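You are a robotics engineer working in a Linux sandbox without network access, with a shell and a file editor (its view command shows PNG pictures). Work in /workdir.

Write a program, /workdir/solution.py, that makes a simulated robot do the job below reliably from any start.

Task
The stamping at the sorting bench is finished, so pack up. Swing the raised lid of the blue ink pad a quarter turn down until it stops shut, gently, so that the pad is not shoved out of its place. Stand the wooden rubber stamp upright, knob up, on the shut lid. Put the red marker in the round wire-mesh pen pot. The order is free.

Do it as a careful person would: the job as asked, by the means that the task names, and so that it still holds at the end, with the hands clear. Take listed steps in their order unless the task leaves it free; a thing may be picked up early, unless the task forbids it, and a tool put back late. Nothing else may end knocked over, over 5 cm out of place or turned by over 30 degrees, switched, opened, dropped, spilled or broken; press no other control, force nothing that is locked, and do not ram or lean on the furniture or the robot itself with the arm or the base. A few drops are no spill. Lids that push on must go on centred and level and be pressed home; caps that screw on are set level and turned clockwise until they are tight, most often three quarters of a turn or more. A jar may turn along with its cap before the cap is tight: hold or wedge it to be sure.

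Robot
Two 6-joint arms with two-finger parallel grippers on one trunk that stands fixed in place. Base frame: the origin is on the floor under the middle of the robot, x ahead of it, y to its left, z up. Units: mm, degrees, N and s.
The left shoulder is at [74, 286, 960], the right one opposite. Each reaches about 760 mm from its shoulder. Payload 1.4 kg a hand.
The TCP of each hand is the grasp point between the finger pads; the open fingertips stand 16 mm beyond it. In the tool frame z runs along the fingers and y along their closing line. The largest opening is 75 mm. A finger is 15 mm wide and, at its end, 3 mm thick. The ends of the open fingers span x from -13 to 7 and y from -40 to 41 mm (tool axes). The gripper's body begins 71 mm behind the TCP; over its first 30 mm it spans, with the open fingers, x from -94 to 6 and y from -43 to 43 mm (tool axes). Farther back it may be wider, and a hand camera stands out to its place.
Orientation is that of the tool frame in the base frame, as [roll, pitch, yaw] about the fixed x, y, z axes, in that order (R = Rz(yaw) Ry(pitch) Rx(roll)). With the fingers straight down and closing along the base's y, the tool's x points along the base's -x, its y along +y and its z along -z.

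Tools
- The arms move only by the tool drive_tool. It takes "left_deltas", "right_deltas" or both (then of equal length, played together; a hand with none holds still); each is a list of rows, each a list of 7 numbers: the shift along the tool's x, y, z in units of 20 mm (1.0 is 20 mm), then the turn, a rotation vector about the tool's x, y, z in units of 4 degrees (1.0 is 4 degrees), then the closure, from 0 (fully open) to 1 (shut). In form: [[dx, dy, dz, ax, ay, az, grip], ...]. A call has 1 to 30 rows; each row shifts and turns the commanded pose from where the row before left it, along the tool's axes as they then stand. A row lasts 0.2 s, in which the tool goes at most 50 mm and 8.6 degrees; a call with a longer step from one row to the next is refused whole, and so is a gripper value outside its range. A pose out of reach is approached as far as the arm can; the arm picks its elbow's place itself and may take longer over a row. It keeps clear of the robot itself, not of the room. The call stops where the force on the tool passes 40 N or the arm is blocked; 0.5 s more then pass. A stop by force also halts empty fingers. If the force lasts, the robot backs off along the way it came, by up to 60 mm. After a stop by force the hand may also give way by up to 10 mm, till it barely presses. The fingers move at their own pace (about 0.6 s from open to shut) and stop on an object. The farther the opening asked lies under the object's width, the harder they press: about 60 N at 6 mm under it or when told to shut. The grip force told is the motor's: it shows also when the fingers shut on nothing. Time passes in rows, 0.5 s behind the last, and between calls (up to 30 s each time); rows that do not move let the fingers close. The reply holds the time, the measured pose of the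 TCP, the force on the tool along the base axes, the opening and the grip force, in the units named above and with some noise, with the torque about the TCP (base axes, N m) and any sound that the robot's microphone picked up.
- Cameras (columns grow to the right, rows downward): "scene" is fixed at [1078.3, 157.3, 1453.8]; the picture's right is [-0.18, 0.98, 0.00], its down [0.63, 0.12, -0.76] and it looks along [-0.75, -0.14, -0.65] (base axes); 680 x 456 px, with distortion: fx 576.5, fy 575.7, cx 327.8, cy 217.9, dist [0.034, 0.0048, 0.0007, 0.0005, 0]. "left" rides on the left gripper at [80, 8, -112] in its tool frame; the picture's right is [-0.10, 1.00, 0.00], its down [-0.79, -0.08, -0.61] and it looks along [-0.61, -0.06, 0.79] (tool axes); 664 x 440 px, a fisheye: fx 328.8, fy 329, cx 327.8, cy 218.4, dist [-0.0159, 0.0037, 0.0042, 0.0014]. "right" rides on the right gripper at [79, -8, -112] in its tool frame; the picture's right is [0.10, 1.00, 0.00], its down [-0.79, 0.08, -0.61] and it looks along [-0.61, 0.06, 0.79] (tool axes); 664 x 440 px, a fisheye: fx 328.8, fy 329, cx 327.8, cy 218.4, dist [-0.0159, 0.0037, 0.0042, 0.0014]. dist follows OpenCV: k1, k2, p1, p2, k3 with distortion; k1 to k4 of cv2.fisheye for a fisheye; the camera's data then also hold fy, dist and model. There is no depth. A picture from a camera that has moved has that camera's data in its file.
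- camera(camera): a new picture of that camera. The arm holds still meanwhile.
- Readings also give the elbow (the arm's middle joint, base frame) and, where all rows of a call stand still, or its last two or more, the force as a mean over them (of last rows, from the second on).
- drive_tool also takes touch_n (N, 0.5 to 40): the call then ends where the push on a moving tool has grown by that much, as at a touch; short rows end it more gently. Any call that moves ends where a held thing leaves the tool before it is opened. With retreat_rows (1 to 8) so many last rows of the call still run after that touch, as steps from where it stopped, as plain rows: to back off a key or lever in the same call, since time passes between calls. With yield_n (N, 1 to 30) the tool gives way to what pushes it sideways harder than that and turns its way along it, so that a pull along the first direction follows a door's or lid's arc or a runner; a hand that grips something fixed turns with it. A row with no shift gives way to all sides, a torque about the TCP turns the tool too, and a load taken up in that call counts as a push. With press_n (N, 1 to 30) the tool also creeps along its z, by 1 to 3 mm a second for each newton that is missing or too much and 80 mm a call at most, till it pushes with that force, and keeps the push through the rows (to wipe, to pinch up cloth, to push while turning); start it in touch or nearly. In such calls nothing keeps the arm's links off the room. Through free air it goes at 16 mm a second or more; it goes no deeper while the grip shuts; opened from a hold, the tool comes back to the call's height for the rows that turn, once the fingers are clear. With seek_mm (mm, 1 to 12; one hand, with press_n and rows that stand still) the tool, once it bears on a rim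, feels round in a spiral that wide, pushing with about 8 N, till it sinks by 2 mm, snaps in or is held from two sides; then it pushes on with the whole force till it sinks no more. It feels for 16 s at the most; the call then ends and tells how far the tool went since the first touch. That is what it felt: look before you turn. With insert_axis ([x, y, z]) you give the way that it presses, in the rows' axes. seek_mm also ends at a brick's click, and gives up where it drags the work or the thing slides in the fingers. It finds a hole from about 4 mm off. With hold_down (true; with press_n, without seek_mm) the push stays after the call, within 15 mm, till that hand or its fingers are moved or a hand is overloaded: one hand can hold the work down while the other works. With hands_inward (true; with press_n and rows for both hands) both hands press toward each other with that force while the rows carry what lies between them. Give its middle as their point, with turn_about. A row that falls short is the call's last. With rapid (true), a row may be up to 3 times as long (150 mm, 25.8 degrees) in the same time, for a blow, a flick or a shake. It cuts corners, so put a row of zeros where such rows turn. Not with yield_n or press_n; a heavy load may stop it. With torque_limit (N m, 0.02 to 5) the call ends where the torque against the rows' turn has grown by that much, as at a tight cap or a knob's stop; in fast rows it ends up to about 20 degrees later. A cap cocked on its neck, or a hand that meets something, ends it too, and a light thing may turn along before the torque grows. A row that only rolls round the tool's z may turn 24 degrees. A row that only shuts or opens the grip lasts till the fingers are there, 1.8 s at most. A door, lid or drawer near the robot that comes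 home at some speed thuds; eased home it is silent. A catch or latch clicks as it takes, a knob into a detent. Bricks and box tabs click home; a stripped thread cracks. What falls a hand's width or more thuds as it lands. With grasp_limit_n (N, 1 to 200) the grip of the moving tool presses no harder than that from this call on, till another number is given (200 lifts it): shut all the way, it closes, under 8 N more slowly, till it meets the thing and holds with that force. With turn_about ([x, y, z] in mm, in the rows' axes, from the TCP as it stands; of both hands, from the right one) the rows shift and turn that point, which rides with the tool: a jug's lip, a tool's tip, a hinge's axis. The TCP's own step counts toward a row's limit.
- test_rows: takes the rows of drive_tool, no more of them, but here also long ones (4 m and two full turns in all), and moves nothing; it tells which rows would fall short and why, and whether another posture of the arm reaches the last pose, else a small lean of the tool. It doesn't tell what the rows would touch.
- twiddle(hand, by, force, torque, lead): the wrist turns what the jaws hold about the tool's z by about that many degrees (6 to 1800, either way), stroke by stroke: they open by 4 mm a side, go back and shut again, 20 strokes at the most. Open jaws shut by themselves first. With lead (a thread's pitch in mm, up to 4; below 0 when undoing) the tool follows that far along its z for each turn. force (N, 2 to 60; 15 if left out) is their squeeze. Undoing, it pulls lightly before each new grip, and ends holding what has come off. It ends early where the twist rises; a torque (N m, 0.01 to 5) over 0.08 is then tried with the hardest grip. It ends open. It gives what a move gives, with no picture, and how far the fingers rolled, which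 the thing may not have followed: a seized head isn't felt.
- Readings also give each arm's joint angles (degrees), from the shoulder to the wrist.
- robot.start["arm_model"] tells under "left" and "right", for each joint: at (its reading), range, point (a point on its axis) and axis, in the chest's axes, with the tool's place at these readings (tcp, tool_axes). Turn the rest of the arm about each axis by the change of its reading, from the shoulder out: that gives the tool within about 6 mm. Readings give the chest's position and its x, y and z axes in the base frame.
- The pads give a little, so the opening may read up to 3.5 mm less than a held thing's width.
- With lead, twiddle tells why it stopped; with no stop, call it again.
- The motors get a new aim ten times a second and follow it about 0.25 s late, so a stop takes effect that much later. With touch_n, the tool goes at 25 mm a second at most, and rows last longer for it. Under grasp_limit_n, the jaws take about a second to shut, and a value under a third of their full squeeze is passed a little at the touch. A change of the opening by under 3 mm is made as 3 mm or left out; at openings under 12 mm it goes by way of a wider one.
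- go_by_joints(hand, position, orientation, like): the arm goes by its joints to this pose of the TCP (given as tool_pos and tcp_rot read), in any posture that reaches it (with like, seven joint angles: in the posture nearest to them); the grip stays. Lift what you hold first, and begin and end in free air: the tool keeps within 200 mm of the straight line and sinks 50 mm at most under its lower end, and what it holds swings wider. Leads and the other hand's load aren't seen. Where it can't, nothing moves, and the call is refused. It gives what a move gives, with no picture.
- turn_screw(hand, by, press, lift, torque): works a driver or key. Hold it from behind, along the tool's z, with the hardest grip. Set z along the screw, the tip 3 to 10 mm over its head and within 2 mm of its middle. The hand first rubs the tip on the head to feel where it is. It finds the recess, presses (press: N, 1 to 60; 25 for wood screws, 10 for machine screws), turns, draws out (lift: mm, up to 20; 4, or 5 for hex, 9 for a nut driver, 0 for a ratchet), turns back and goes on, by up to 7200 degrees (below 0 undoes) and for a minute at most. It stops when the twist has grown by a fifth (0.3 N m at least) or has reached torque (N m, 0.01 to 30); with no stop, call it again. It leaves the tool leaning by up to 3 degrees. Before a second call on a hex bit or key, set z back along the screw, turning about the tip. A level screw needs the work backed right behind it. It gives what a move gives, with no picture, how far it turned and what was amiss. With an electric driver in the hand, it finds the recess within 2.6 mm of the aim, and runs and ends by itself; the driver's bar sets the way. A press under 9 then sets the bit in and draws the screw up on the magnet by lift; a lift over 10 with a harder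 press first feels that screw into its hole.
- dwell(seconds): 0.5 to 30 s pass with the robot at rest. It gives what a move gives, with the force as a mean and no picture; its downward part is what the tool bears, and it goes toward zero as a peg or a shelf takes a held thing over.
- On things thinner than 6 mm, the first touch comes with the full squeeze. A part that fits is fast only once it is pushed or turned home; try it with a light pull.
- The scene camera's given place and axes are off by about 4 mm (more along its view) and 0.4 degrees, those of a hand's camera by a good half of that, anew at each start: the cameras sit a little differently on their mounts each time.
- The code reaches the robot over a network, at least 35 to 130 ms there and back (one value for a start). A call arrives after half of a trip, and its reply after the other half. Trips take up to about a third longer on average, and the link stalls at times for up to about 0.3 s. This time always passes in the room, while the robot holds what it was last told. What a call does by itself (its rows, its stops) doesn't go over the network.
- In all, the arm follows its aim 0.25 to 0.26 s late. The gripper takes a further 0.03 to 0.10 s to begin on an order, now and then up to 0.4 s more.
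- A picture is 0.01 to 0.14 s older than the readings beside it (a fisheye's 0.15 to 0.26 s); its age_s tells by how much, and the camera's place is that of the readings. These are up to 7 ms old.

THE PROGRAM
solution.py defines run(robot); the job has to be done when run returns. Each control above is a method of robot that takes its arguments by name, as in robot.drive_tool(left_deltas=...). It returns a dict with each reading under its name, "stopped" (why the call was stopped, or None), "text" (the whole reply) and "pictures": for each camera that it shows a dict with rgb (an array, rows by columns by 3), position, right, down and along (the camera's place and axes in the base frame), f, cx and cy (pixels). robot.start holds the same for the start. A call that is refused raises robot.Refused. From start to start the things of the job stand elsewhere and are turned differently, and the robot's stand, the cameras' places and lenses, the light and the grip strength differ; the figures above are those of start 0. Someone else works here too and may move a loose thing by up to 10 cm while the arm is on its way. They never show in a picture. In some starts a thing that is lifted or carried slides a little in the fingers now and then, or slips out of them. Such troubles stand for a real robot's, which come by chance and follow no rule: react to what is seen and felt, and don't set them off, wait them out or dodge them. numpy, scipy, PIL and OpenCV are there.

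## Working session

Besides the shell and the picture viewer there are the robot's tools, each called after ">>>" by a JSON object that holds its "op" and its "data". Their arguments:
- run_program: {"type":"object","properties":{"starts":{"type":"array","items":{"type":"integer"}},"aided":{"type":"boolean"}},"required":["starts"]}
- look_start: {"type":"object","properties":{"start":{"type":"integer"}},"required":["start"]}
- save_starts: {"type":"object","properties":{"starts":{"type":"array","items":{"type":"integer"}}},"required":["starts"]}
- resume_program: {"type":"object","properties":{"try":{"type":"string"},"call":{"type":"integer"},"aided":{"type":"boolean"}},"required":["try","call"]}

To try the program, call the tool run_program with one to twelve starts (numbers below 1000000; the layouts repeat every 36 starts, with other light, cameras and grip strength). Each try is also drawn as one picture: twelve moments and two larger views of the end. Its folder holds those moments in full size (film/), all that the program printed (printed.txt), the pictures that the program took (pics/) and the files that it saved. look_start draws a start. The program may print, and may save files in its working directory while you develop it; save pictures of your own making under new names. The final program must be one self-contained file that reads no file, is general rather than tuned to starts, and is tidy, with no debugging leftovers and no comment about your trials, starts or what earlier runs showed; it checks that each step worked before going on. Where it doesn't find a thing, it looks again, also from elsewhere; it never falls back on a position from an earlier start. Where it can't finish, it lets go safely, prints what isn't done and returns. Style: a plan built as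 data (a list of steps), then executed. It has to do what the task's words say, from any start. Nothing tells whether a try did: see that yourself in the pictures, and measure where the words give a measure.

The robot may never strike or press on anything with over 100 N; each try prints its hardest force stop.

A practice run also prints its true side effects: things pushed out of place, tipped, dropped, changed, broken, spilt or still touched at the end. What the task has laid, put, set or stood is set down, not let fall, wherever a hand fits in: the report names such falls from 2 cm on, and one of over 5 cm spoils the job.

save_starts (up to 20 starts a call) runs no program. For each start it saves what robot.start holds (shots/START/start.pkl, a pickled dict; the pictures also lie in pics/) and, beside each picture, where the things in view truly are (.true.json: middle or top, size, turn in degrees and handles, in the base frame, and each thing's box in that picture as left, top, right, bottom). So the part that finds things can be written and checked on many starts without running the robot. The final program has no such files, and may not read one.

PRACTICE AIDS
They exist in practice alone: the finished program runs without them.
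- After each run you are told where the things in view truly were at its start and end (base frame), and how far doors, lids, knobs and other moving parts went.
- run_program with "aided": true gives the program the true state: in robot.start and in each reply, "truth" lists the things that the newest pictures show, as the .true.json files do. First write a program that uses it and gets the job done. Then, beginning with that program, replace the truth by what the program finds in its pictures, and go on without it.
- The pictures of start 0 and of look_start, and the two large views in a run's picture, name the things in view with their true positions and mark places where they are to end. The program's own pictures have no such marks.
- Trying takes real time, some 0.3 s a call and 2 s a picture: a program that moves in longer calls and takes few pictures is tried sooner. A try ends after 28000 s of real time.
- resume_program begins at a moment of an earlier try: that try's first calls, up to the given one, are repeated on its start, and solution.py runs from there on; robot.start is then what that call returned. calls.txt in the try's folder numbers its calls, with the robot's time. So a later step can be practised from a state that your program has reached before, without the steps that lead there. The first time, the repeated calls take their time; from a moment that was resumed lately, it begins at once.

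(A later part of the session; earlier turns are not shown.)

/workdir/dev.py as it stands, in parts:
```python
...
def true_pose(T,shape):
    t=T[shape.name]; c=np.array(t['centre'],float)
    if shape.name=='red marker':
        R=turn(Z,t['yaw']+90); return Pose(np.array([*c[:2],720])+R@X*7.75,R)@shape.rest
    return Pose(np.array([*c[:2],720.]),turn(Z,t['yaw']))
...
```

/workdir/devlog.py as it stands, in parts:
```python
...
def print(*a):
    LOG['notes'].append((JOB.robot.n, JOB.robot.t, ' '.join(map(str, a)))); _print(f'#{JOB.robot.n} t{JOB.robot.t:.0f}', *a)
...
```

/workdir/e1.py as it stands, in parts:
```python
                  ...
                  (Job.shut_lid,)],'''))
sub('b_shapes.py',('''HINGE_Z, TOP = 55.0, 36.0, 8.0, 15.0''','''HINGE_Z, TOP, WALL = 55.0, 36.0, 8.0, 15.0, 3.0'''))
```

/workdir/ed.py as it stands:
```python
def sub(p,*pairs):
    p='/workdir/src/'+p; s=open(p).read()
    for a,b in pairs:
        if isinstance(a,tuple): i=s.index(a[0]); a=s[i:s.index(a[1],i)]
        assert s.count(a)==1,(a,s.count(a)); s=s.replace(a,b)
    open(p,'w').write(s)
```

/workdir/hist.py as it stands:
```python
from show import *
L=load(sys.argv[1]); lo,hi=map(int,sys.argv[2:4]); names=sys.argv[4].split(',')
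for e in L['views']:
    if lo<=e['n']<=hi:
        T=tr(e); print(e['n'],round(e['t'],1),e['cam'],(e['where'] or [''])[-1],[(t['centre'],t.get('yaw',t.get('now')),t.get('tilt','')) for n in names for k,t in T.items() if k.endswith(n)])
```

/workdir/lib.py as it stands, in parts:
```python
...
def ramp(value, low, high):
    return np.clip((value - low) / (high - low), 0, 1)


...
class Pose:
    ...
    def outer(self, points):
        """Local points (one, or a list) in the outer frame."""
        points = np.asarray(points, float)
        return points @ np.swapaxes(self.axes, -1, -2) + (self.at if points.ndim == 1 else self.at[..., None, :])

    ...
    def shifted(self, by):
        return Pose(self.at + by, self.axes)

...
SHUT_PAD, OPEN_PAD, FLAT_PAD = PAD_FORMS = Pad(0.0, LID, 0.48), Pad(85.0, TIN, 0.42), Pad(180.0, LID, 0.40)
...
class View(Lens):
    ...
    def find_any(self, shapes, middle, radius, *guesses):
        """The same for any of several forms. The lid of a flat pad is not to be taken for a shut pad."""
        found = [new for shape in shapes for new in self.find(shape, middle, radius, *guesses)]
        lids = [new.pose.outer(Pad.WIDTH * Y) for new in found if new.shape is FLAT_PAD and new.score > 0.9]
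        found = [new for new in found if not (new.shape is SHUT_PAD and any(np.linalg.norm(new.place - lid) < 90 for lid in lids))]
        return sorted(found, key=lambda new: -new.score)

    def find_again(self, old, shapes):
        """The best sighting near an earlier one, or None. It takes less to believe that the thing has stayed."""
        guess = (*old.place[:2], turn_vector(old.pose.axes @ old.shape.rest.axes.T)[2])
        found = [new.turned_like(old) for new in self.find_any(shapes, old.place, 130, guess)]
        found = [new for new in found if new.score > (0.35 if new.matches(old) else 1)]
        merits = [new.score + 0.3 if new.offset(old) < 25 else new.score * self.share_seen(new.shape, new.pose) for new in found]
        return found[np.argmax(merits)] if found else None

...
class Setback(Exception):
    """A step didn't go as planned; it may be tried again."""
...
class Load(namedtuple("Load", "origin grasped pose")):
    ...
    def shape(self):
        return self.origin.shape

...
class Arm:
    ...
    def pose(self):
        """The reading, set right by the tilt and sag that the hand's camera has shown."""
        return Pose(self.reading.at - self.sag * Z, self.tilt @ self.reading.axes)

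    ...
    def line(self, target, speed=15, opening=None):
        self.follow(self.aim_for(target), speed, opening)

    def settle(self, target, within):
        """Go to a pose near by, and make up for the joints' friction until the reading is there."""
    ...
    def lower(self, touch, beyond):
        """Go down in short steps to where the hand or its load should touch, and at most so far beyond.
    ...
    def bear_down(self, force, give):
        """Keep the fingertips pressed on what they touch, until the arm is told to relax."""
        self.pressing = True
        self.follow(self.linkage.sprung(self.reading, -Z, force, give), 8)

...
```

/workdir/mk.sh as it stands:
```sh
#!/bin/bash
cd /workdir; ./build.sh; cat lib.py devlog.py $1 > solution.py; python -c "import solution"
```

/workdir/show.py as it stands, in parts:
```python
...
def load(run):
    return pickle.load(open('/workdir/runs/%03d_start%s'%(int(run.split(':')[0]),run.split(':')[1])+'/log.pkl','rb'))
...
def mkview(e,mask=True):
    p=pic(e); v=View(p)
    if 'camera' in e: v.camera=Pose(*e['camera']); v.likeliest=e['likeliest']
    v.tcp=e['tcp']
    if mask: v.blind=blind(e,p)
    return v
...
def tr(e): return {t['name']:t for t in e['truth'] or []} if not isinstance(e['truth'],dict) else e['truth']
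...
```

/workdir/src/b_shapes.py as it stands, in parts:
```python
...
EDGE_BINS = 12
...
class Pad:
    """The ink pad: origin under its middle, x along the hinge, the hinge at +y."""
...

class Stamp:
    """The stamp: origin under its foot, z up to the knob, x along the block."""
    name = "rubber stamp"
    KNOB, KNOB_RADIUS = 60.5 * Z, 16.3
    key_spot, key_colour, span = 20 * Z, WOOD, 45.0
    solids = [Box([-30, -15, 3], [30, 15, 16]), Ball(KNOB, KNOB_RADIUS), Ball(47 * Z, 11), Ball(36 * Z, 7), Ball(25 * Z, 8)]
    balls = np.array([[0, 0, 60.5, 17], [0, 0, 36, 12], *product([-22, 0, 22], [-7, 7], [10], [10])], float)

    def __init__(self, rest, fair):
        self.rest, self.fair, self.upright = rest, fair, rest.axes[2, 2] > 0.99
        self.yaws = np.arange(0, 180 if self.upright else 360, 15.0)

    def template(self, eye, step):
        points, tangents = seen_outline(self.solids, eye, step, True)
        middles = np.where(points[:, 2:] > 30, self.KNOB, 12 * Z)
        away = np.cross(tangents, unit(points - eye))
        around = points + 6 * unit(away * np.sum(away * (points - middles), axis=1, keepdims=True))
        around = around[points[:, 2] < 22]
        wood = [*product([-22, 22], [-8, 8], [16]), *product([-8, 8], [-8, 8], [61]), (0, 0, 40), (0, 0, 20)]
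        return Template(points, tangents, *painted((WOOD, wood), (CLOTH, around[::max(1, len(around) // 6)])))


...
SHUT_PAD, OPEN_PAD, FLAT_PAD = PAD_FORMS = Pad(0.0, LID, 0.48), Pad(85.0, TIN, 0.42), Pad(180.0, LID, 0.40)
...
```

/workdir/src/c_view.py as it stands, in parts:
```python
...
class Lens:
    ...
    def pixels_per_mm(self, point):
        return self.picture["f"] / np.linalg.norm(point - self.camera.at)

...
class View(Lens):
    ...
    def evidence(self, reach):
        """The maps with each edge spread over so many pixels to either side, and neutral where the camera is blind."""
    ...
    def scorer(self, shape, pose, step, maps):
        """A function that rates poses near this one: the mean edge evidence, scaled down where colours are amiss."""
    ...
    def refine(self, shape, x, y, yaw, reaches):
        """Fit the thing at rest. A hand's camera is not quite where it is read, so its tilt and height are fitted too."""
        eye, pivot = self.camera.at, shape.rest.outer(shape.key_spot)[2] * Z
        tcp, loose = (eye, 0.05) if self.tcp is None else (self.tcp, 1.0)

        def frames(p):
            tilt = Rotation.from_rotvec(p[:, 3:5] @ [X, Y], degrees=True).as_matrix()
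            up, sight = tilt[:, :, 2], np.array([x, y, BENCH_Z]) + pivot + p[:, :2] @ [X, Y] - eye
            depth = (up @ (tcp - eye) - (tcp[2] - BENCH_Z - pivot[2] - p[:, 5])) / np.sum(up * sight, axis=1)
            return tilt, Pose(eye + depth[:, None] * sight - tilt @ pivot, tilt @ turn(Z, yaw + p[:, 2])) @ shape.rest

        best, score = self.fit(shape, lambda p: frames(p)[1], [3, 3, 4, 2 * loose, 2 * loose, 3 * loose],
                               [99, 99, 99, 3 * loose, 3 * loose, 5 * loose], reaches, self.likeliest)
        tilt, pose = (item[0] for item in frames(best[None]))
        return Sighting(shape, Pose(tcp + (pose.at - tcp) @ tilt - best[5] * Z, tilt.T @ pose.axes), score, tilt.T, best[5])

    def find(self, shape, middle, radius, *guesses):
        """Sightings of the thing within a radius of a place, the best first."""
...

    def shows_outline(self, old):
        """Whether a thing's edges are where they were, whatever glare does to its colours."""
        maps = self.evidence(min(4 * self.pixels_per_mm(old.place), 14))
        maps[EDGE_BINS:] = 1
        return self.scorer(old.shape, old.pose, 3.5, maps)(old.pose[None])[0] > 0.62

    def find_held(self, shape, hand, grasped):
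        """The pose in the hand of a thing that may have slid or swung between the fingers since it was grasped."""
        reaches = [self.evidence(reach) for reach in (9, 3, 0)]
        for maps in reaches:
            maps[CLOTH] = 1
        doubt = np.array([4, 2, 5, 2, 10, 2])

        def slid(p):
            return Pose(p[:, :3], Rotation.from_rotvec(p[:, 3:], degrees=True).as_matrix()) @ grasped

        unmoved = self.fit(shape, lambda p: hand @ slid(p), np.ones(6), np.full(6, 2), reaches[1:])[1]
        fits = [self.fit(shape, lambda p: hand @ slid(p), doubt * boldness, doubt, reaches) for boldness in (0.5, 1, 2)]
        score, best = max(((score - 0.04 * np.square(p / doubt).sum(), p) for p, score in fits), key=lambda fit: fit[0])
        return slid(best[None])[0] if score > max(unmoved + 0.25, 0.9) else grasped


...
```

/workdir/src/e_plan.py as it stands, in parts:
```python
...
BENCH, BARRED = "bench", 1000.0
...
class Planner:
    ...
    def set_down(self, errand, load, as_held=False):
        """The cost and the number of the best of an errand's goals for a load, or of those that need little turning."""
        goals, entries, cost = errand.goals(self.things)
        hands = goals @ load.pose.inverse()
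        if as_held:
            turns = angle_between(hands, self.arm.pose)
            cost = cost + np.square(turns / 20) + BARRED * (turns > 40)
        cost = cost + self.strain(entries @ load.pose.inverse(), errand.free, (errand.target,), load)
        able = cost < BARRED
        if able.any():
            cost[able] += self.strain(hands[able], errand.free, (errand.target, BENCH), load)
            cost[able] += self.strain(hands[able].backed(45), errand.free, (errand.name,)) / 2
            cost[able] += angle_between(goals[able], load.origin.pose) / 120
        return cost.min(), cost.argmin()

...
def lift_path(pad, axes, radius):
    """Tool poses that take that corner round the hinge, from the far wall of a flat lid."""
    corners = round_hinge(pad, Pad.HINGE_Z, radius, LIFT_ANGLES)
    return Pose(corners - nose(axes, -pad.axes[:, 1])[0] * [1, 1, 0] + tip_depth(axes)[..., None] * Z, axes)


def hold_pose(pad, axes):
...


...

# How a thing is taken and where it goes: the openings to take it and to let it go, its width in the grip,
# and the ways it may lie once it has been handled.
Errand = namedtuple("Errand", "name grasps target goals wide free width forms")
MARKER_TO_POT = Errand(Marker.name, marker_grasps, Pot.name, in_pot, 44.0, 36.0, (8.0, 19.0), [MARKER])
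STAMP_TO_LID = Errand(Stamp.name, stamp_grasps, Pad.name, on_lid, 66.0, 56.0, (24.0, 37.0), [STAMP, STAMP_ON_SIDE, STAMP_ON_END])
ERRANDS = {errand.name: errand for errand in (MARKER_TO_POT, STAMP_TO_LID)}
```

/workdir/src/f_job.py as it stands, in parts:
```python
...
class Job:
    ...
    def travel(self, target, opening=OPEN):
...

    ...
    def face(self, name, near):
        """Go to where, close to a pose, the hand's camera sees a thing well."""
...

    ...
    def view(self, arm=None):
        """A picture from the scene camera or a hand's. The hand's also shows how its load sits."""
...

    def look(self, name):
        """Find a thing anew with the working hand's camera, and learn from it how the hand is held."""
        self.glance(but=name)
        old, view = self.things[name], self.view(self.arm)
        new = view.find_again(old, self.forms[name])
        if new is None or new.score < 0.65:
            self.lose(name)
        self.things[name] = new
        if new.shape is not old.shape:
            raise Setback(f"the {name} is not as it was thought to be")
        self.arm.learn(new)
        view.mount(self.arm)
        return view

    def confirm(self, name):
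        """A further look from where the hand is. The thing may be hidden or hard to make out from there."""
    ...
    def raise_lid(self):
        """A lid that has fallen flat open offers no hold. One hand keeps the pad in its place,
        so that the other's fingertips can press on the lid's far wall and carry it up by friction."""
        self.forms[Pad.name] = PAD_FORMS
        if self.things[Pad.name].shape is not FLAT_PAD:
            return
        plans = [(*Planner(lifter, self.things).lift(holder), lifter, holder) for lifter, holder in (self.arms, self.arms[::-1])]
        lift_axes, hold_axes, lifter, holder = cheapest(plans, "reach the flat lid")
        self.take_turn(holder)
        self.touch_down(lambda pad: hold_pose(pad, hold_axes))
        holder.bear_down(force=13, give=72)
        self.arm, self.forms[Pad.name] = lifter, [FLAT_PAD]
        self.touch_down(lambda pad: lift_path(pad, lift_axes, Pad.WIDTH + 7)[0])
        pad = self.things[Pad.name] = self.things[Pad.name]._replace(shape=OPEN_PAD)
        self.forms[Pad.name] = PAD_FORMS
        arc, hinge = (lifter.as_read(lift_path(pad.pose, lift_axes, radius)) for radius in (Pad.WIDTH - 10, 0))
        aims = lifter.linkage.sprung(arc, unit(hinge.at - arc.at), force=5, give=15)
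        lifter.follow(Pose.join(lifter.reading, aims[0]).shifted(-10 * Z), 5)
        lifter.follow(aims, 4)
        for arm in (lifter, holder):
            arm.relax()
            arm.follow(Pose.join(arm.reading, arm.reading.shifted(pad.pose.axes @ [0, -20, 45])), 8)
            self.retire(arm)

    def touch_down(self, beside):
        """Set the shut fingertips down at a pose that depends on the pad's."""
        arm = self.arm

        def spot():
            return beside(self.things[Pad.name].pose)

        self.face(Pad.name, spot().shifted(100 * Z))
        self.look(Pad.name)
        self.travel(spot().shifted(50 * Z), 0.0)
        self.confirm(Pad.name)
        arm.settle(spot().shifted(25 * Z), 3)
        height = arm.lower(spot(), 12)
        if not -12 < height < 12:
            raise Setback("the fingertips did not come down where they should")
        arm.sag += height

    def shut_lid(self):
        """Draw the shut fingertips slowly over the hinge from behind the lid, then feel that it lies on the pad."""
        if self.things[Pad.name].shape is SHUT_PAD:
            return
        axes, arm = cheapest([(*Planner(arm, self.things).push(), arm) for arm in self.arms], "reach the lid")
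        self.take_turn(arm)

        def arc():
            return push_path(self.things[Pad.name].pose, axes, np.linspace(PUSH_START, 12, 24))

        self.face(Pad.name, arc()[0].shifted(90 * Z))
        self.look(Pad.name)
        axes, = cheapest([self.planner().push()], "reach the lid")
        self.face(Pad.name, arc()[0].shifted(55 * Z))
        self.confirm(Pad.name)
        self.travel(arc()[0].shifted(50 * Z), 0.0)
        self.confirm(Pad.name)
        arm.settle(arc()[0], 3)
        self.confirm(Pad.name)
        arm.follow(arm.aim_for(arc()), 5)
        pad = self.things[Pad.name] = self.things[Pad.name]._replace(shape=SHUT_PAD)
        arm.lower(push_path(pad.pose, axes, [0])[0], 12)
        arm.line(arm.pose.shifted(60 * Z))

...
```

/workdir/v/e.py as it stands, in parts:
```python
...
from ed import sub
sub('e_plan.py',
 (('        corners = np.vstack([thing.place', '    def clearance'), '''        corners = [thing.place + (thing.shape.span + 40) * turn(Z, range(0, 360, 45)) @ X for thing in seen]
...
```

```bash
cd /workdir; export OMP_NUM_THREADS=1 OPENBLAS_NUM_THREADS=1; cat > t_tmp.py <<'E'
import pickle,numpy as np
R=pickle.load(open('v/b3.pkl','rb'))
for scene in (False,True):
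  for nm,sel in (('flat',lambda a:a>170),('open85',lambda a:abs(a-85)<3),('openX',lambda a:60<a<100 and abs(a-85)>=3),('shut',lambda a:a<3)):
    Q=[r for r in R if r['scene']==scene and sel(r['a'])]
    if not Q: continue
    F=np.array([r['out'][180.0] for r in Q]); O=np.array([r['out'][85.0] for r in Q])
    P=lambda x: np.percentile(x,[0,5,50,95,100]).round(2)
    ok=F[:,0]>0.8
    print('scene' if scene else 'hand',nm,len(Q),'flat',P(F[:,0]),'open',P(O[:,0]),'f-o',P(F[:,0]-O[:,0]))
    if ok.any(): print('      ev0',P(F[ok,1]),'ev1',P(F[ok,2]),'lshare',P(F[ok,3]))
for r in R:
    if r['a']>170: print(r['key'],r['n'],r['scene'],r['where'],np.round(r['out'][180.0],2),np.round(r['out'][85.0][0],2))
E
python t_tmp.py
```

```text
hand flat 108 flat [0.35 1.15 1.57 2.1  2.16] open [0.49 0.62 1.06 1.45 1.61] f-o [-0.19  0.19  0.56  0.92  1.08]
      ev0 [0.2  0.23 0.63 0.75 0.81] ev1 [0.24 0.4  0.77 0.86 0.88] lshare [0.08 0.26 1.   1.   1.  ]
hand open85 40 flat [0.01 0.03 0.39 1.58 1.75] open [0.95 0.98 1.47 1.88 2.  ] f-o [-1.44 -1.28 -0.85 -0.18 -0.12]
      ev0 [0.07 0.09 0.2  0.22 0.23] ev1 [0.11 0.13 0.2  0.24 0.26] lshare [0.   0.   0.17 0.89 1.  ]
hand openX 4 flat [0.99 1.03 1.4  1.56 1.57] open [1.26 1.27 1.34 1.4  1.4 ] f-o [-0.27 -0.23  0.06  0.17  0.18]
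      ev0 [0.09 0.09 0.11 0.27 0.3 ] ev1 [0.13 0.13 0.16 0.34 0.37] lshare [0.88 0.89 1.   1.   1.  ]
hand shut 69 flat [0.04 0.18 0.4  0.72 1.08] open [0.23 0.29 0.61 1.   1.4 ] f-o [-0.77 -0.53 -0.27  0.19  0.4 ]
      ev0 [0.51 0.51 0.56 0.6  0.6 ] ev1 [0.6  0.6  0.64 0.67 0.67] lshare [0.88 0.88 0.92 0.97 0.97]
scene flat 11 flat [1.03 1.16 1.45 1.56 1.59] open [0.87 0.89 1.15 1.37 1.37] f-o [0.07 0.09 0.18 0.47 0.49]
      ev0 [0.3  0.35 0.42 0.47 0.47] ev1 [0.35 0.49 0.7  0.78 0.79] lshare [0.45 0.68 1.   1.   1.  ]
scene open85 53 flat [-0.03  0.11  0.92  1.16  1.2 ] open [0.72 1.07 1.6  1.85 2.05] f-o [-1.24 -1.19 -0.82 -0.46 -0.42]
      ev0 [0.06 0.06 0.14 0.33 0.33] ev1 [0.12 0.12 0.24 0.37 0.37] lshare [0.39 0.39 1.   1.   1.  ]
scene openX 5 flat [0.11 0.14 0.27 0.42 0.46] open [0.49 0.51 0.64 0.65 0.65] f-o [-0.49 -0.47 -0.38 -0.19 -0.19]
scene shut 54 flat [0.05 0.07 0.14 0.53 0.74] open [0.16 0.21 0.33 0.52 0.67] f-o [-0.52 -0.33 -0.14  0.16  0.34]
20:19 5 False look [1.85 0.4  0.49 0.55 3.72] 1.22
20:19 7 False confirm [1.57 0.7  0.77 1.   4.68] 0.98
21:19 5 False look [1.85 0.4  0.49 0.55 3.72] 1.22
21:19 7 False confirm [1.53 0.69 0.77 1.   4.37] 0.95
22:19 5 False look [1.54 0.45 0.52 0.55 5.47] 1.34
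23:19 5 False look [1.74 0.59 0.67 0.88 6.89] 1.25
24:19 5 False look [1.56 0.72 0.79 1.   8.89] 1.08
24:19 7 False confirm [1.64 0.51 0.63 0.73 8.25] 0.88
24:19 27 False look [1.59 0.68 0.77 1.   7.52] 1.22
24:19 29 False confirm [1.61 0.74 0.81 1.   7.74] 1.05
24:19 44 False look [ 1.53  0.56  0.67  1.   10.45] 0.92
24:19 46 False confirm [1.63 0.7  0.8  0.97 7.67] 1.0
24:19 61 False look [1.38 0.57 0.75 1.   8.11] 0.89
24:19 63 False confirm [1.52 0.74 0.82 0.97 8.9 ] 0.81
25:19 5 False look [1.57 0.71 0.79 1.   8.35] 1.15
25:19 7 False confirm [1.57 0.63 0.7  0.79 9.74] 0.88
25:19 25 False look [1.54 0.64 0.77 1.   9.  ] 1.08
25:19 27 False confirm [ 1.65  0.66  0.8   0.97 11.12] 1.06
25:19 42 False look [1.42 0.61 0.77 1.   8.88] 1.01
25:19 44 False confirm [1.68 0.7  0.78 0.94 9.27] 1.02
25:19 65 False look [ 1.49  0.58  0.74  1.   10.37] 0.99
25:19 67 False confirm [1.57 0.69 0.8  0.97 9.62] 0.97
26:19 5 False look [1.63 0.72 0.79 1.   8.82] 1.03
26:19 7 False confirm [1.59 0.55 0.64 0.73 8.87] 0.87
27:19 5 False look [ 2.1   0.72  0.81  1.   10.96] 1.15
27:19 7 False confirm [1.92 0.54 0.6  0.54 7.1 ] 1.23
27:19 21 False look [1.95 0.77 0.84 1.   6.08] 1.25
27:19 23 False confirm [1.68 0.73 0.77 0.82 4.9 ] 0.79
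27:19 40 True  [1.53 0.47 0.79 1.   8.7 ] 1.36
28:19 5 False look [ 2.09  0.73  0.81  1.   10.35] 1.15
28:19 7 False confirm [1.93 0.55 0.6  0.54 7.13] 1.3
28:19 20 False look [1.94 0.75 0.83 1.   6.61] 1.44
28:19 22 False confirm [1.72 0.72 0.77 0.82 5.16] 0.79
28:19 49 True  [1.59 0.47 0.77 1.   9.1 ] 1.36
29:19 5 False look [ 2.11  0.73  0.8   1.   11.4 ] 1.16
29:19 7 False confirm [1.88 0.56 0.6  0.54 8.56] 1.29
29:19 20 False look [1.88 0.73 0.82 1.   7.62] 1.4
29:19 22 False confirm [1.72 0.71 0.77 0.82 4.29] 0.91
29:19 53 True  [ 1.44  0.41  0.75  1.   10.09] 1.34
30:19 5 False look [ 2.09  0.71  0.8   1.   11.13] 1.23
30:19 7 False confirm [1.85 0.54 0.6  0.54 7.18] 1.26
30:19 20 False look [1.37 0.65 0.76 1.   7.76] 0.69
30:19 41 True  [ 1.3   0.46  0.77  1.   10.67] 1.15
32:19 5 False look [ 1.93  0.7   0.77  1.   10.5 ] 1.25
32:19 7 False confirm [2.11 0.65 0.88 1.   4.14] 1.03
32:19 21 False look [1.47 0.69 0.79 1.   6.78] 0.63
32:19 47 True  [ 1.45  0.4   0.73  1.   10.18] 1.37
33:19 5 False look [ 2.12  0.75  0.82  1.   11.07] 1.23
33:19 7 False confirm [1.79 0.53 0.6  0.54 7.75] 1.28
33:19 19 False look [1.49 0.75 0.82 1.   6.28] 1.04
34:0 10 False look [1.46 0.59 0.72 1.   9.27] 1.25
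34:0 12 False confirm [1.5  0.22 0.37 0.46 4.84] 1.18
34:0 27 False look [ 1.54  0.57  0.66  1.   12.98] 1.41
34:0 50 False look [1.21 0.57 0.72 1.   6.83] 0.9
34:0 52 False confirm [1.28 0.25 0.36 0.42 3.18] 1.05
34:0 67 False look [ 1.59  0.63  0.76  1.   10.15] 1.0
34:0 69 False confirm [ 1.84  0.8   0.86  1.   13.1 ] 0.97
34:0 91 False look [1.42 0.64 0.77 1.   6.23] 1.2
34:0 93 False confirm [1.55 0.35 0.47 0.42 7.58] 1.2
34:0 108 False look [ 1.51  0.49  0.64  1.   12.5 ] 1.47
34:16 10 False look [1.28 0.55 0.71 1.   7.69] 0.9
34:16 12 False confirm [1.35 0.2  0.41 0.29 7.01] 1.08
34:16 28 False look [1.57 0.76 0.86 1.   3.48] 1.12
34:16 30 False confirm [1.62 0.5  0.58 0.73 6.37] 1.07
34:16 57 False look [1.52 0.62 0.78 1.   6.33] 0.92
34:16 59 False confirm [1.71 0.33 0.51 0.21 5.42] 1.3
34:16 73 False look [1.68 0.55 0.62 1.   4.76] 0.92
34:16 75 False confirm [1.4  0.44 0.51 0.73 5.84] 0.73
34:16 100 False look [1.21 0.66 0.79 0.97 8.49] 0.54
34:16 102 False confirm [1.33 0.2  0.24 0.08 6.9 ] 0.86
34:16 117 False look [1.48 0.59 0.76 1.   2.73] 1.08
34:16 119 False confirm [1.7  0.57 0.63 0.85 3.01] 0.8
34:7 12 False look [ 1.12  0.81  0.87  1.   11.66] 0.77
34:7 14 False confirm [0.57 0.63 0.8  0.95 4.09] 0.62
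34:7 30 False look [1.58 0.66 0.78 1.   8.  ] 1.27
34:7 32 False confirm [1.57 0.66 0.84 0.83 7.8 ] 1.01
34:9 10 False look [2.02 0.68 0.77 1.   4.54] 1.47
34:9 12 False confirm [2.13 0.77 0.86 1.   4.88] 1.45
34:9 25 False look [1.42 0.68 0.77 1.   9.11] 1.12
34:9 27 False confirm [1.23 0.55 0.8  0.83 8.47] 0.82
35:16 10 False look [ 1.27  0.64  0.77  1.   11.33] 0.89
35:16 12 False confirm [1.39 0.21 0.39 0.29 6.81] 1.01
35:16 28 False look [1.62 0.71 0.87 1.   6.62] 1.16
35:16 30 False confirm [1.68 0.55 0.62 0.73 7.22] 1.13
35:16 63 False look [1.55 0.62 0.76 1.   8.2 ] 0.95
35:16 65 False confirm [1.72 0.32 0.58 0.25 7.46] 1.33
35:16 84 False look [1.54 0.57 0.74 1.   7.85] 0.93
35:16 86 False confirm [1.67 0.34 0.55 0.21 6.81] 1.12
36:15 11 False look [0.88 0.45 0.56 0.67 4.74] 0.5
36:15 13 False confirm [ 0.4   0.4   0.58  0.54 15.81] 0.55
36:15 21 False look [0.89 0.48 0.55 0.58 4.51] 0.49
36:15 23 False confirm [ 0.35  0.36  0.57  0.46 10.65] 0.54
36:16 10 False look [1.43 0.68 0.79 1.   7.03] 0.73
36:16 12 False confirm [1.24 0.2  0.25 0.12 4.63] 0.97
36:16 24 False look [1.75 0.68 0.88 1.   7.81] 1.45
36:16 26 False confirm [1.77 0.46 0.55 0.79 2.73] 0.85
36:16 58 False look [ 1.27  0.69  0.79  1.   12.56] 0.98
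36:16 60 False confirm [1.36 0.2  0.29 0.25 7.91] 1.06
36:16 73 False look [1.37 0.6  0.83 1.   5.94] 1.03
36:16 75 False confirm [1.69 0.49 0.54 0.7  3.22] 1.09
36:9 10 False look [2.04 0.67 0.73 1.   5.61] 1.51
36:9 12 False confirm [2.16 0.74 0.86 1.   6.12] 1.45
36:9 26 False look [1.34 0.56 0.77 1.   9.49] 1.15
36:9 28 False confirm [ 1.45  0.59  0.82  0.88 13.9 ] 0.85
36:9 53 False look [1.38 0.59 0.77 1.   9.55] 1.07
36:9 55 False confirm [1.94 0.48 0.56 0.5  7.39] 1.17
36:9 69 False look [1.63 0.68 0.79 1.   8.9 ] 1.05
36:9 71 False confirm [ 1.32  0.66  0.84  0.83 10.56] 0.69
41:9 20 True locate [ 1.53  0.43  0.7   1.   11.71] 1.09
41:9 22 False check_lid [1.94 0.68 0.79 0.88 4.65] 1.61
41:9 23 True glance [ 1.48  0.41  0.67  1.   11.7 ] 1.3
41:9 25 True glance [ 1.49  0.42  0.68  1.   12.08] 1.05
41:9 26 False look [1.91 0.71 0.78 1.   6.09] 1.22
41:9 28 True glance [ 1.44  0.44  0.68  1.   12.  ] 0.95
41:9 29 False confirm [1.81 0.73 0.85 1.   5.48] 1.12
41:9 45 True glance [ 1.28  0.41  0.63  0.91 12.96] 0.87
41:9 46 False look [1.53 0.62 0.77 1.   9.2 ] 1.16
41:9 48 True glance [ 1.03  0.3   0.35  0.45 15.13] 0.9
41:9 49 False confirm [ 1.78  0.61  0.76  0.85 11.23] 1.14
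```

```bash
cd /workdir; export OMP_NUM_THREADS=1 OPENBLAS_NUM_THREADS=1; python show.py 41:10 finds 188 232 | grep -v glance | grep -v "POT\|MARKER" | cut -c1-220; python hist.py 41:10 180 232 stamp,pad | cut -c1-160 | awk '{k=$0; sub(/^[^[]*/,"",k); if (k!=p) print; p=k}'; python show.py 41:10 views "[187,190,201]" 0.9; cat exp4.py exp12.py
```

```text
201 right set_down/confirm any None share None -> ('SHUT_PAD', [553, -164, 728], 0.61, 'tilt', 4.7, 'sag', -2.8) off None {'SHUT_PAD': 0.61} 
201 right set_down/confirm again SHUT_PAD share 0.66 -> None off None {} 
229 scene do/locate any None share None -> ('SHUT_PAD', [593, -239, 728], 1.47, 'tilt', 0.1, 'sag', 0.0) off None {'SHUT_PAD': 1.47} 
229 scene do/locate any None share None -> ('STAMP_ON_SIDE', [458, -215, 736], 1.59, 'tilt', 0.0, 'sag', 0.0) off None {'STAMP': 0.42, 'STAMP_ON_SIDE': 1.59, 'STAMP_ON_END': 0.57} 
231 right locate/search any None share None -> ('STAMP_ON_SIDE', [456, -212, 736], 1.93, 'tilt', 2.1, 'sag', 1.2) off None {'STAMP': 0.93, 'STAMP_ON_SIDE': 1.93, 'STAMP_ON_END': 0.75} 
180 390.3 scene glance [([443.0, -193.0, 784.0], -165.0, 89), ([586.0, -245.0, 726.0], 71.0, 0)]
183 399.5 scene glance [([447.0, -175.0, 793.0], 114.0, 8), ([586.0, -245.0, 726.0], 71.0, 0)]
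186 404.5 scene glance [([537.0, -250.0, 799.0], 122.0, 5), ([586.0, -245.0, 726.0], 71.0, 0)]
200 418.1 scene glance [([552.0, -250.0, 775.0], 122.0, 7), ([593.0, -243.0, 726.0], 74.0, 0)]
203 423.7 scene glance [([542.0, -250.0, 833.0], 122.0, 4), ([593.0, -243.0, 726.0], 74.0, 0)]
205 423.7 scene glance [([542.0, -249.0, 833.0], 122.0, 4), ([593.0, -243.0, 726.0], 74.0, 0)]
229 465.8 scene locate [([450.0, -199.0, 736.0], -166.0, 89), ([593.0, -243.0, 726.0], 74.0, 0)]
[187, 201]

# experiment harness: resumes with the true places as first beliefs
def _truth_things(job):
    r = job.robot.camera(camera='scene'); T = {t['name']: t for t in r['truth']}
    def P(n): return Pose([*T[n]['centre'][:2], 720.], turn(Z, T[n]['yaw']))
    a = T['ink pad lid']['now']
    job.things[Pad.name] = Sighting(FLAT_PAD if a > 130 else OPEN_PAD if a > 30 else SHUT_PAD, P(Pad.name)); job.forms[Pad.name] = [job.things[Pad.name].shape]
    job.things[Stamp.name] = Sighting(STAMP, P(Stamp.name)); job.things[Pot.name] = Sighting(POT, P(Pot.name))
    R = turn(Z, T[Marker.name]['yaw'] + 90); job.things[Marker.name] = Sighting(MARKER, Pose(P(Marker.name).at + R @ X * 7.75, R) @ MARKER.rest)
def _tell(job, cam='scene'):
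    job.view(None if cam == 'scene' else job.arm); T = {t['name']: t for t in job.robot.last['truth']}
    print('truth', [(T[n]['centre'], T[n].get('now', T[n].get('yaw'))) for n in ('ink pad', 'ink pad lid') if n in T])
def _exp(robot):
    job = Job(robot); _truth_things(job)
    job.raise_lid(); _tell(job)
_run = _exp
VARIANTS = [1, 2]
def _state(job):
    r = job.robot.robot.camera(camera='scene'); T = {t['name']: t for t in r['truth']}
    return np.array(T["ink pad"]["centre"]), T['ink pad']['yaw'], T['ink pad lid']['now']
def _knock(job):
    _truth_things(job); pad = job.things[Pad.name]
    if pad.shape is not OPEN_PAD: return
    mirror = Things({**job.things, Pad.name: pad._replace(pose=pad.pose @ Pose([0, 72, 0], turn(Z, 180)))})
    axes, arm = cheapest([(*Planner(arm, mirror).push(), arm) for arm in job.arms], "knock")
    job.take_turn(arm); path = push_path(mirror[Pad.name].pose, axes, np.linspace(132, 60, 10)); job.things[Pad.name] = pad._replace(shape=SHUT_PAD)
    job.travel(path[0].shifted(60 * Z), 0.); arm.follow(arm.as_read(path), 8); arm.line(arm.pose.shifted(60 * Z)); job.park()
def _exp(robot):
    global V
    job = Job(robot)
    for V in VARIANTS:
        job.attempt([(_knock,)]); a = _state(job)
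        if a[2] < 170: job.attempt([(_knock,)]); a = _state(job)
        if a[2] < 170: _print('not flat', a[2]); break
        _truth_things(job); n = job.robot.n; job.attempt([(Job.raise_lid,)]); job.park(); b = _state(job)
        _print(V, '#', n, 'lid', b[2], 'pad', ((b[0] - a[0]) @ turn(Z, a[1]))[:2].round(), (b[1] - a[1] + 180) % 360 - 180)
_run = _exp
```

View /workdir/v/s.png

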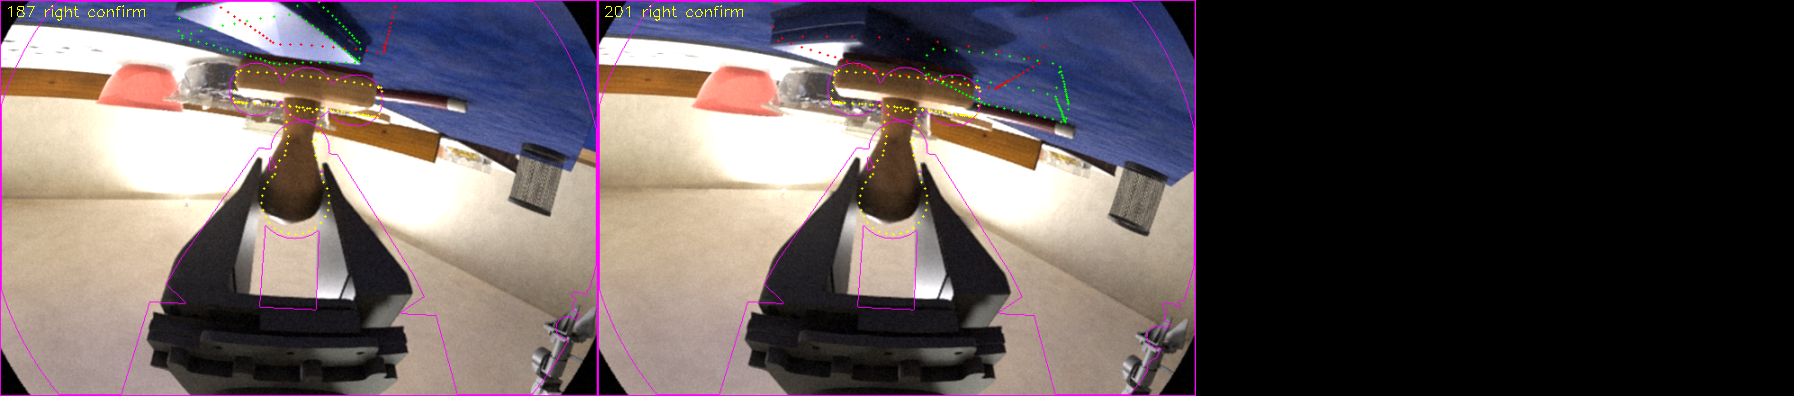

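```bash
cd /workdir; export OMP_NUM_THREADS=1 OPENBLAS_NUM_THREADS=1; cat > t_tmp.py <<'E'
from ed import sub
sub('b_shapes.py',('''class Stamp:
''','''class FlatLid:
    """The far edges of a lid that lies flat open, which are all that tell it from one that stands."""

    def template(self, eye, step):
        whole = FLAT_PAD.template(eye, step)
        far = whole.points[:, 1] > Pad.HALF_WIDTH + 16
        return whole._replace(points=whole.points[far], tangents=whole.tangents[far])


class Stamp:
'''))
sub('c_view.py',('''        tilt, pose = (item[0] for item in frames(best[None]))
''','''        tilt, pose = (item[0] for item in frames(best[None]))
        if shape is FLAT_PAD and score > 0.5:
            score *= 0.5 + 0.5 * ramp(self.edge_evidence(FlatLid(), pose, 1.0), 0.35, 0.5)
'''),
(('''    def shows_outline(self, old):''','''    def find_held('''),'''    def edge_evidence(self, shape, pose, within):
        """How well a thing's edges show within so many mm, whatever glare does to its colours."""
        maps = self.evidence(min(within * self.pixels_per_mm(pose.outer(FLAT_PAD.key_spot)), 14))
        maps[EDGE_BINS:] = 1
        return self.scorer(shape, pose, 3.5, maps)(pose[None])[0]

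'''))
E
cat ed.py; grep -n "shows_outline" src/*.py *.py | grep -v "^lib\|^solution"
```

```text
def sub(p,*pairs):
    p='/workdir/src/'+p; s=open(p).read()
    for a,b in pairs:
        if isinstance(a,tuple): i=s.index(a[0]); a=s[i:s.index(a[1],i)]
        assert s.count(a)==1,(a,s.count(a)); s=s.replace(a,b)
    open(p,'w').write(s)
src/c_view.py:262:    def shows_outline(self, old):
src/f_job.py:149:        if in_sight and not new and not view.shows_outline(old):
t_tmp.py:19:(('''    def shows_outline(self, old):''','''    def find_held('''),'''    def edge_evidence(self, shape, pose, within):
```

```bash
cd /workdir; export OMP_NUM_THREADS=1 OPENBLAS_NUM_THREADS=1; sed -i 's/pose.outer(FLAT_PAD.key_spot)/pose.outer(shape.key_spot)/; s/    """The far edges of a lid that lies flat open, which are all that tell it from one that stands."""/&\n    key_spot = Pad.key_spot/' t_tmp.py; cat >> t_tmp.py <<'E'
sub('f_job.py',('not view.shows_outline(old):','view.edge_evidence(old.shape, old.pose, 4) < 0.62:'),
('''    def look(self, name):''','''    def look(self, name, forms=None):'''),
('view.find_again(old, self.forms[name])\n        if new is None or','view.find_again(old, forms or self.forms[name])\n        if new is None or'),
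(('''        self.touch_down(lambda pad: hold_pose''','''        arc, hinge ='''),'''        holder.line(self.poise(lambda pad: hold_pose(pad, hold_axes), PAD_FORMS), 8)
        holder.bear_down(force=13, give=72)
        self.arm = lifter
        height = lifter.lower(self.poise(lambda pad: lift_path(pad, lift_axes, Pad.WIDTH + 7)[0], [FLAT_PAD]), 12)
        if not -12 < height < 12:
            raise Setback("the fingertips did not find the bench beside the lid")
        lifter.sag += height
        pad = self.things[Pad.name] = self.things[Pad.name]._replace(shape=OPEN_PAD)
'''),
(('''    def touch_down(''','''    def shut_lid'''),'''    def poise(self, beside, forms):
        """Bring the shut fingertips over a pose that depends on the pad's, and tell that pose."""
        def spot():
            return beside(self.things[Pad.name].pose)

        self.face(Pad.name, spot().shifted(100 * Z))
        self.look(Pad.name, forms)
        self.travel(spot().shifted(50 * Z), 0.0)
        self.confirm(Pad.name)
        self.arm.settle(spot().shifted(20 * Z), 3)
        return spot()

'''))
sub('e_plan.py',('''        if as_held:
''','''        cost = cost + BARRED * (hands.axes[:, 2, 2] > -np.cos(np.radians(errand.lean)))
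        if as_held:
'''),
('''# How a thing is taken and where it goes: the openings to take it and to let it go, its width in the grip,
# and the ways it may lie once it has been handled.
Errand = namedtuple("Errand", "name grasps target goals wide free width forms")''','''# How a thing is taken and where it goes: how far the hand may lean and still see that place, the openings
# to take it and to let it go, its width in the grip, and the ways it may lie once it has been handled.
Errand = namedtuple("Errand", "name grasps target goals lean wide free width forms")'''),
('in_pot, 44.0,','in_pot, 180, 44.0,'),('on_lid, 66.0,','on_lid, 68, 66.0,'))
E
python t_tmp.py; ./build.sh; sed -n '/def raise_lid/,/def shut_lid/p' src/f_job.py; cat > t_tmp2.py <<'E'
from data import *
L=load('41:9')
for e in L['views']:
    if e['n'] in (7,20,22,26,46,48,49,73,76,80):
        v=mkview(e); T=tr(e); t=true_pose(T,OPEN_PAD)
        F=v.find_any(PAD_FORMS,t.at,130); b={}
        for s in F: b.setdefault(s.shape.lid_angle,round(s.score,2))
        print(e['n'],T['ink pad lid']['now'],b)
E
python t_tmp2.py
```

```text
    def raise_lid(self):
        """A lid that has fallen flat open offers no hold. One hand keeps the pad in its place,
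        so that the other's fingertips can press on the lid's far wall and carry it up by friction."""
        self.forms[Pad.name] = PAD_FORMS
        if self.things[Pad.name].shape is not FLAT_PAD:
            return
        plans = [(*Planner(lifter, self.things).lift(holder), lifter, holder) for lifter, holder in (self.arms, self.arms[::-1])]
        lift_axes, hold_axes, lifter, holder = cheapest(plans, "reach the flat lid")
        self.take_turn(holder)
        holder.line(self.poise(lambda pad: hold_pose(pad, hold_axes), PAD_FORMS), 8)
        holder.bear_down(force=13, give=72)
        self.arm = lifter
        height = lifter.lower(self.poise(lambda pad: lift_path(pad, lift_axes, Pad.WIDTH + 7)[0], [FLAT_PAD]), 12)
        if not -12 < height < 12:
            raise Setback("the fingertips did not find the bench beside the lid")
        lifter.sag += height
        pad = self.things[Pad.name] = self.things[Pad.name]._replace(shape=OPEN_PAD)
        arc, hinge = (lifter.as_read(lift_path(pad.pose, lift_axes, radius)) for radius in (Pad.WIDTH - 10, 0))
        aims = lifter.linkage.sprung(arc, unit(hinge.at - arc.at), force=5, give=15)
        lifter.follow(Pose.join(lifter.reading, aims[0]).shifted(-10 * Z), 5)
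        lifter.follow(aims, 4)
        for arm in (lifter, holder):
            arm.relax()
            arm.follow(Pose.join(arm.reading, arm.reading.shifted(pad.pose.axes @ [0, -20, 45])), 8)
            self.retire(arm)

    def poise(self, beside, forms):
        """Bring the shut fingertips over a pose that depends on the pad's, and tell that pose."""
        def spot():
            return beside(self.things[Pad.name].pose)

        self.face(Pad.name, spot().shifted(100 * Z))
        self.look(Pad.name, forms)
        self.travel(spot().shifted(50 * Z), 0.0)
        self.confirm(Pad.name)
        self.arm.settle(spot().shifted(20 * Z), 3)
        return spot()

    def shut_lid(self):
7 85.0 {85.0: 1.82, 180.0: 0.81, 0.0: 0.71}
20 180.0 {180.0: 1.53, 85.0: 1.09}
22 180.0 {180.0: 1.94, 85.0: 1.61}
26 180.0 {180.0: 1.91, 85.0: 1.22}
46 180.0 {180.0: 1.53, 85.0: 1.16}
48 180.0 {85.0: 0.9, 0.0: 0.55, 180.0: 0.52}
49 180.0 {180.0: 1.78, 85.0: 1.14}
73 70.5 {85.0: 1.4, 180.0: 0.75, 0.0: 0.48}
76 70.5 {85.0: 1.29, 180.0: 0.65, 0.0: 0.46}
80 70.5 {85.0: 1.39, 0.0: 0.85, 180.0: 0.79}
```

```bash
cd /workdir; export OMP_NUM_THREADS=1 OPENBLAS_NUM_THREADS=1; cat exp4.py exp12.py > v/x.py; ./mk.sh v/x.py
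```

```text
(no output)
```

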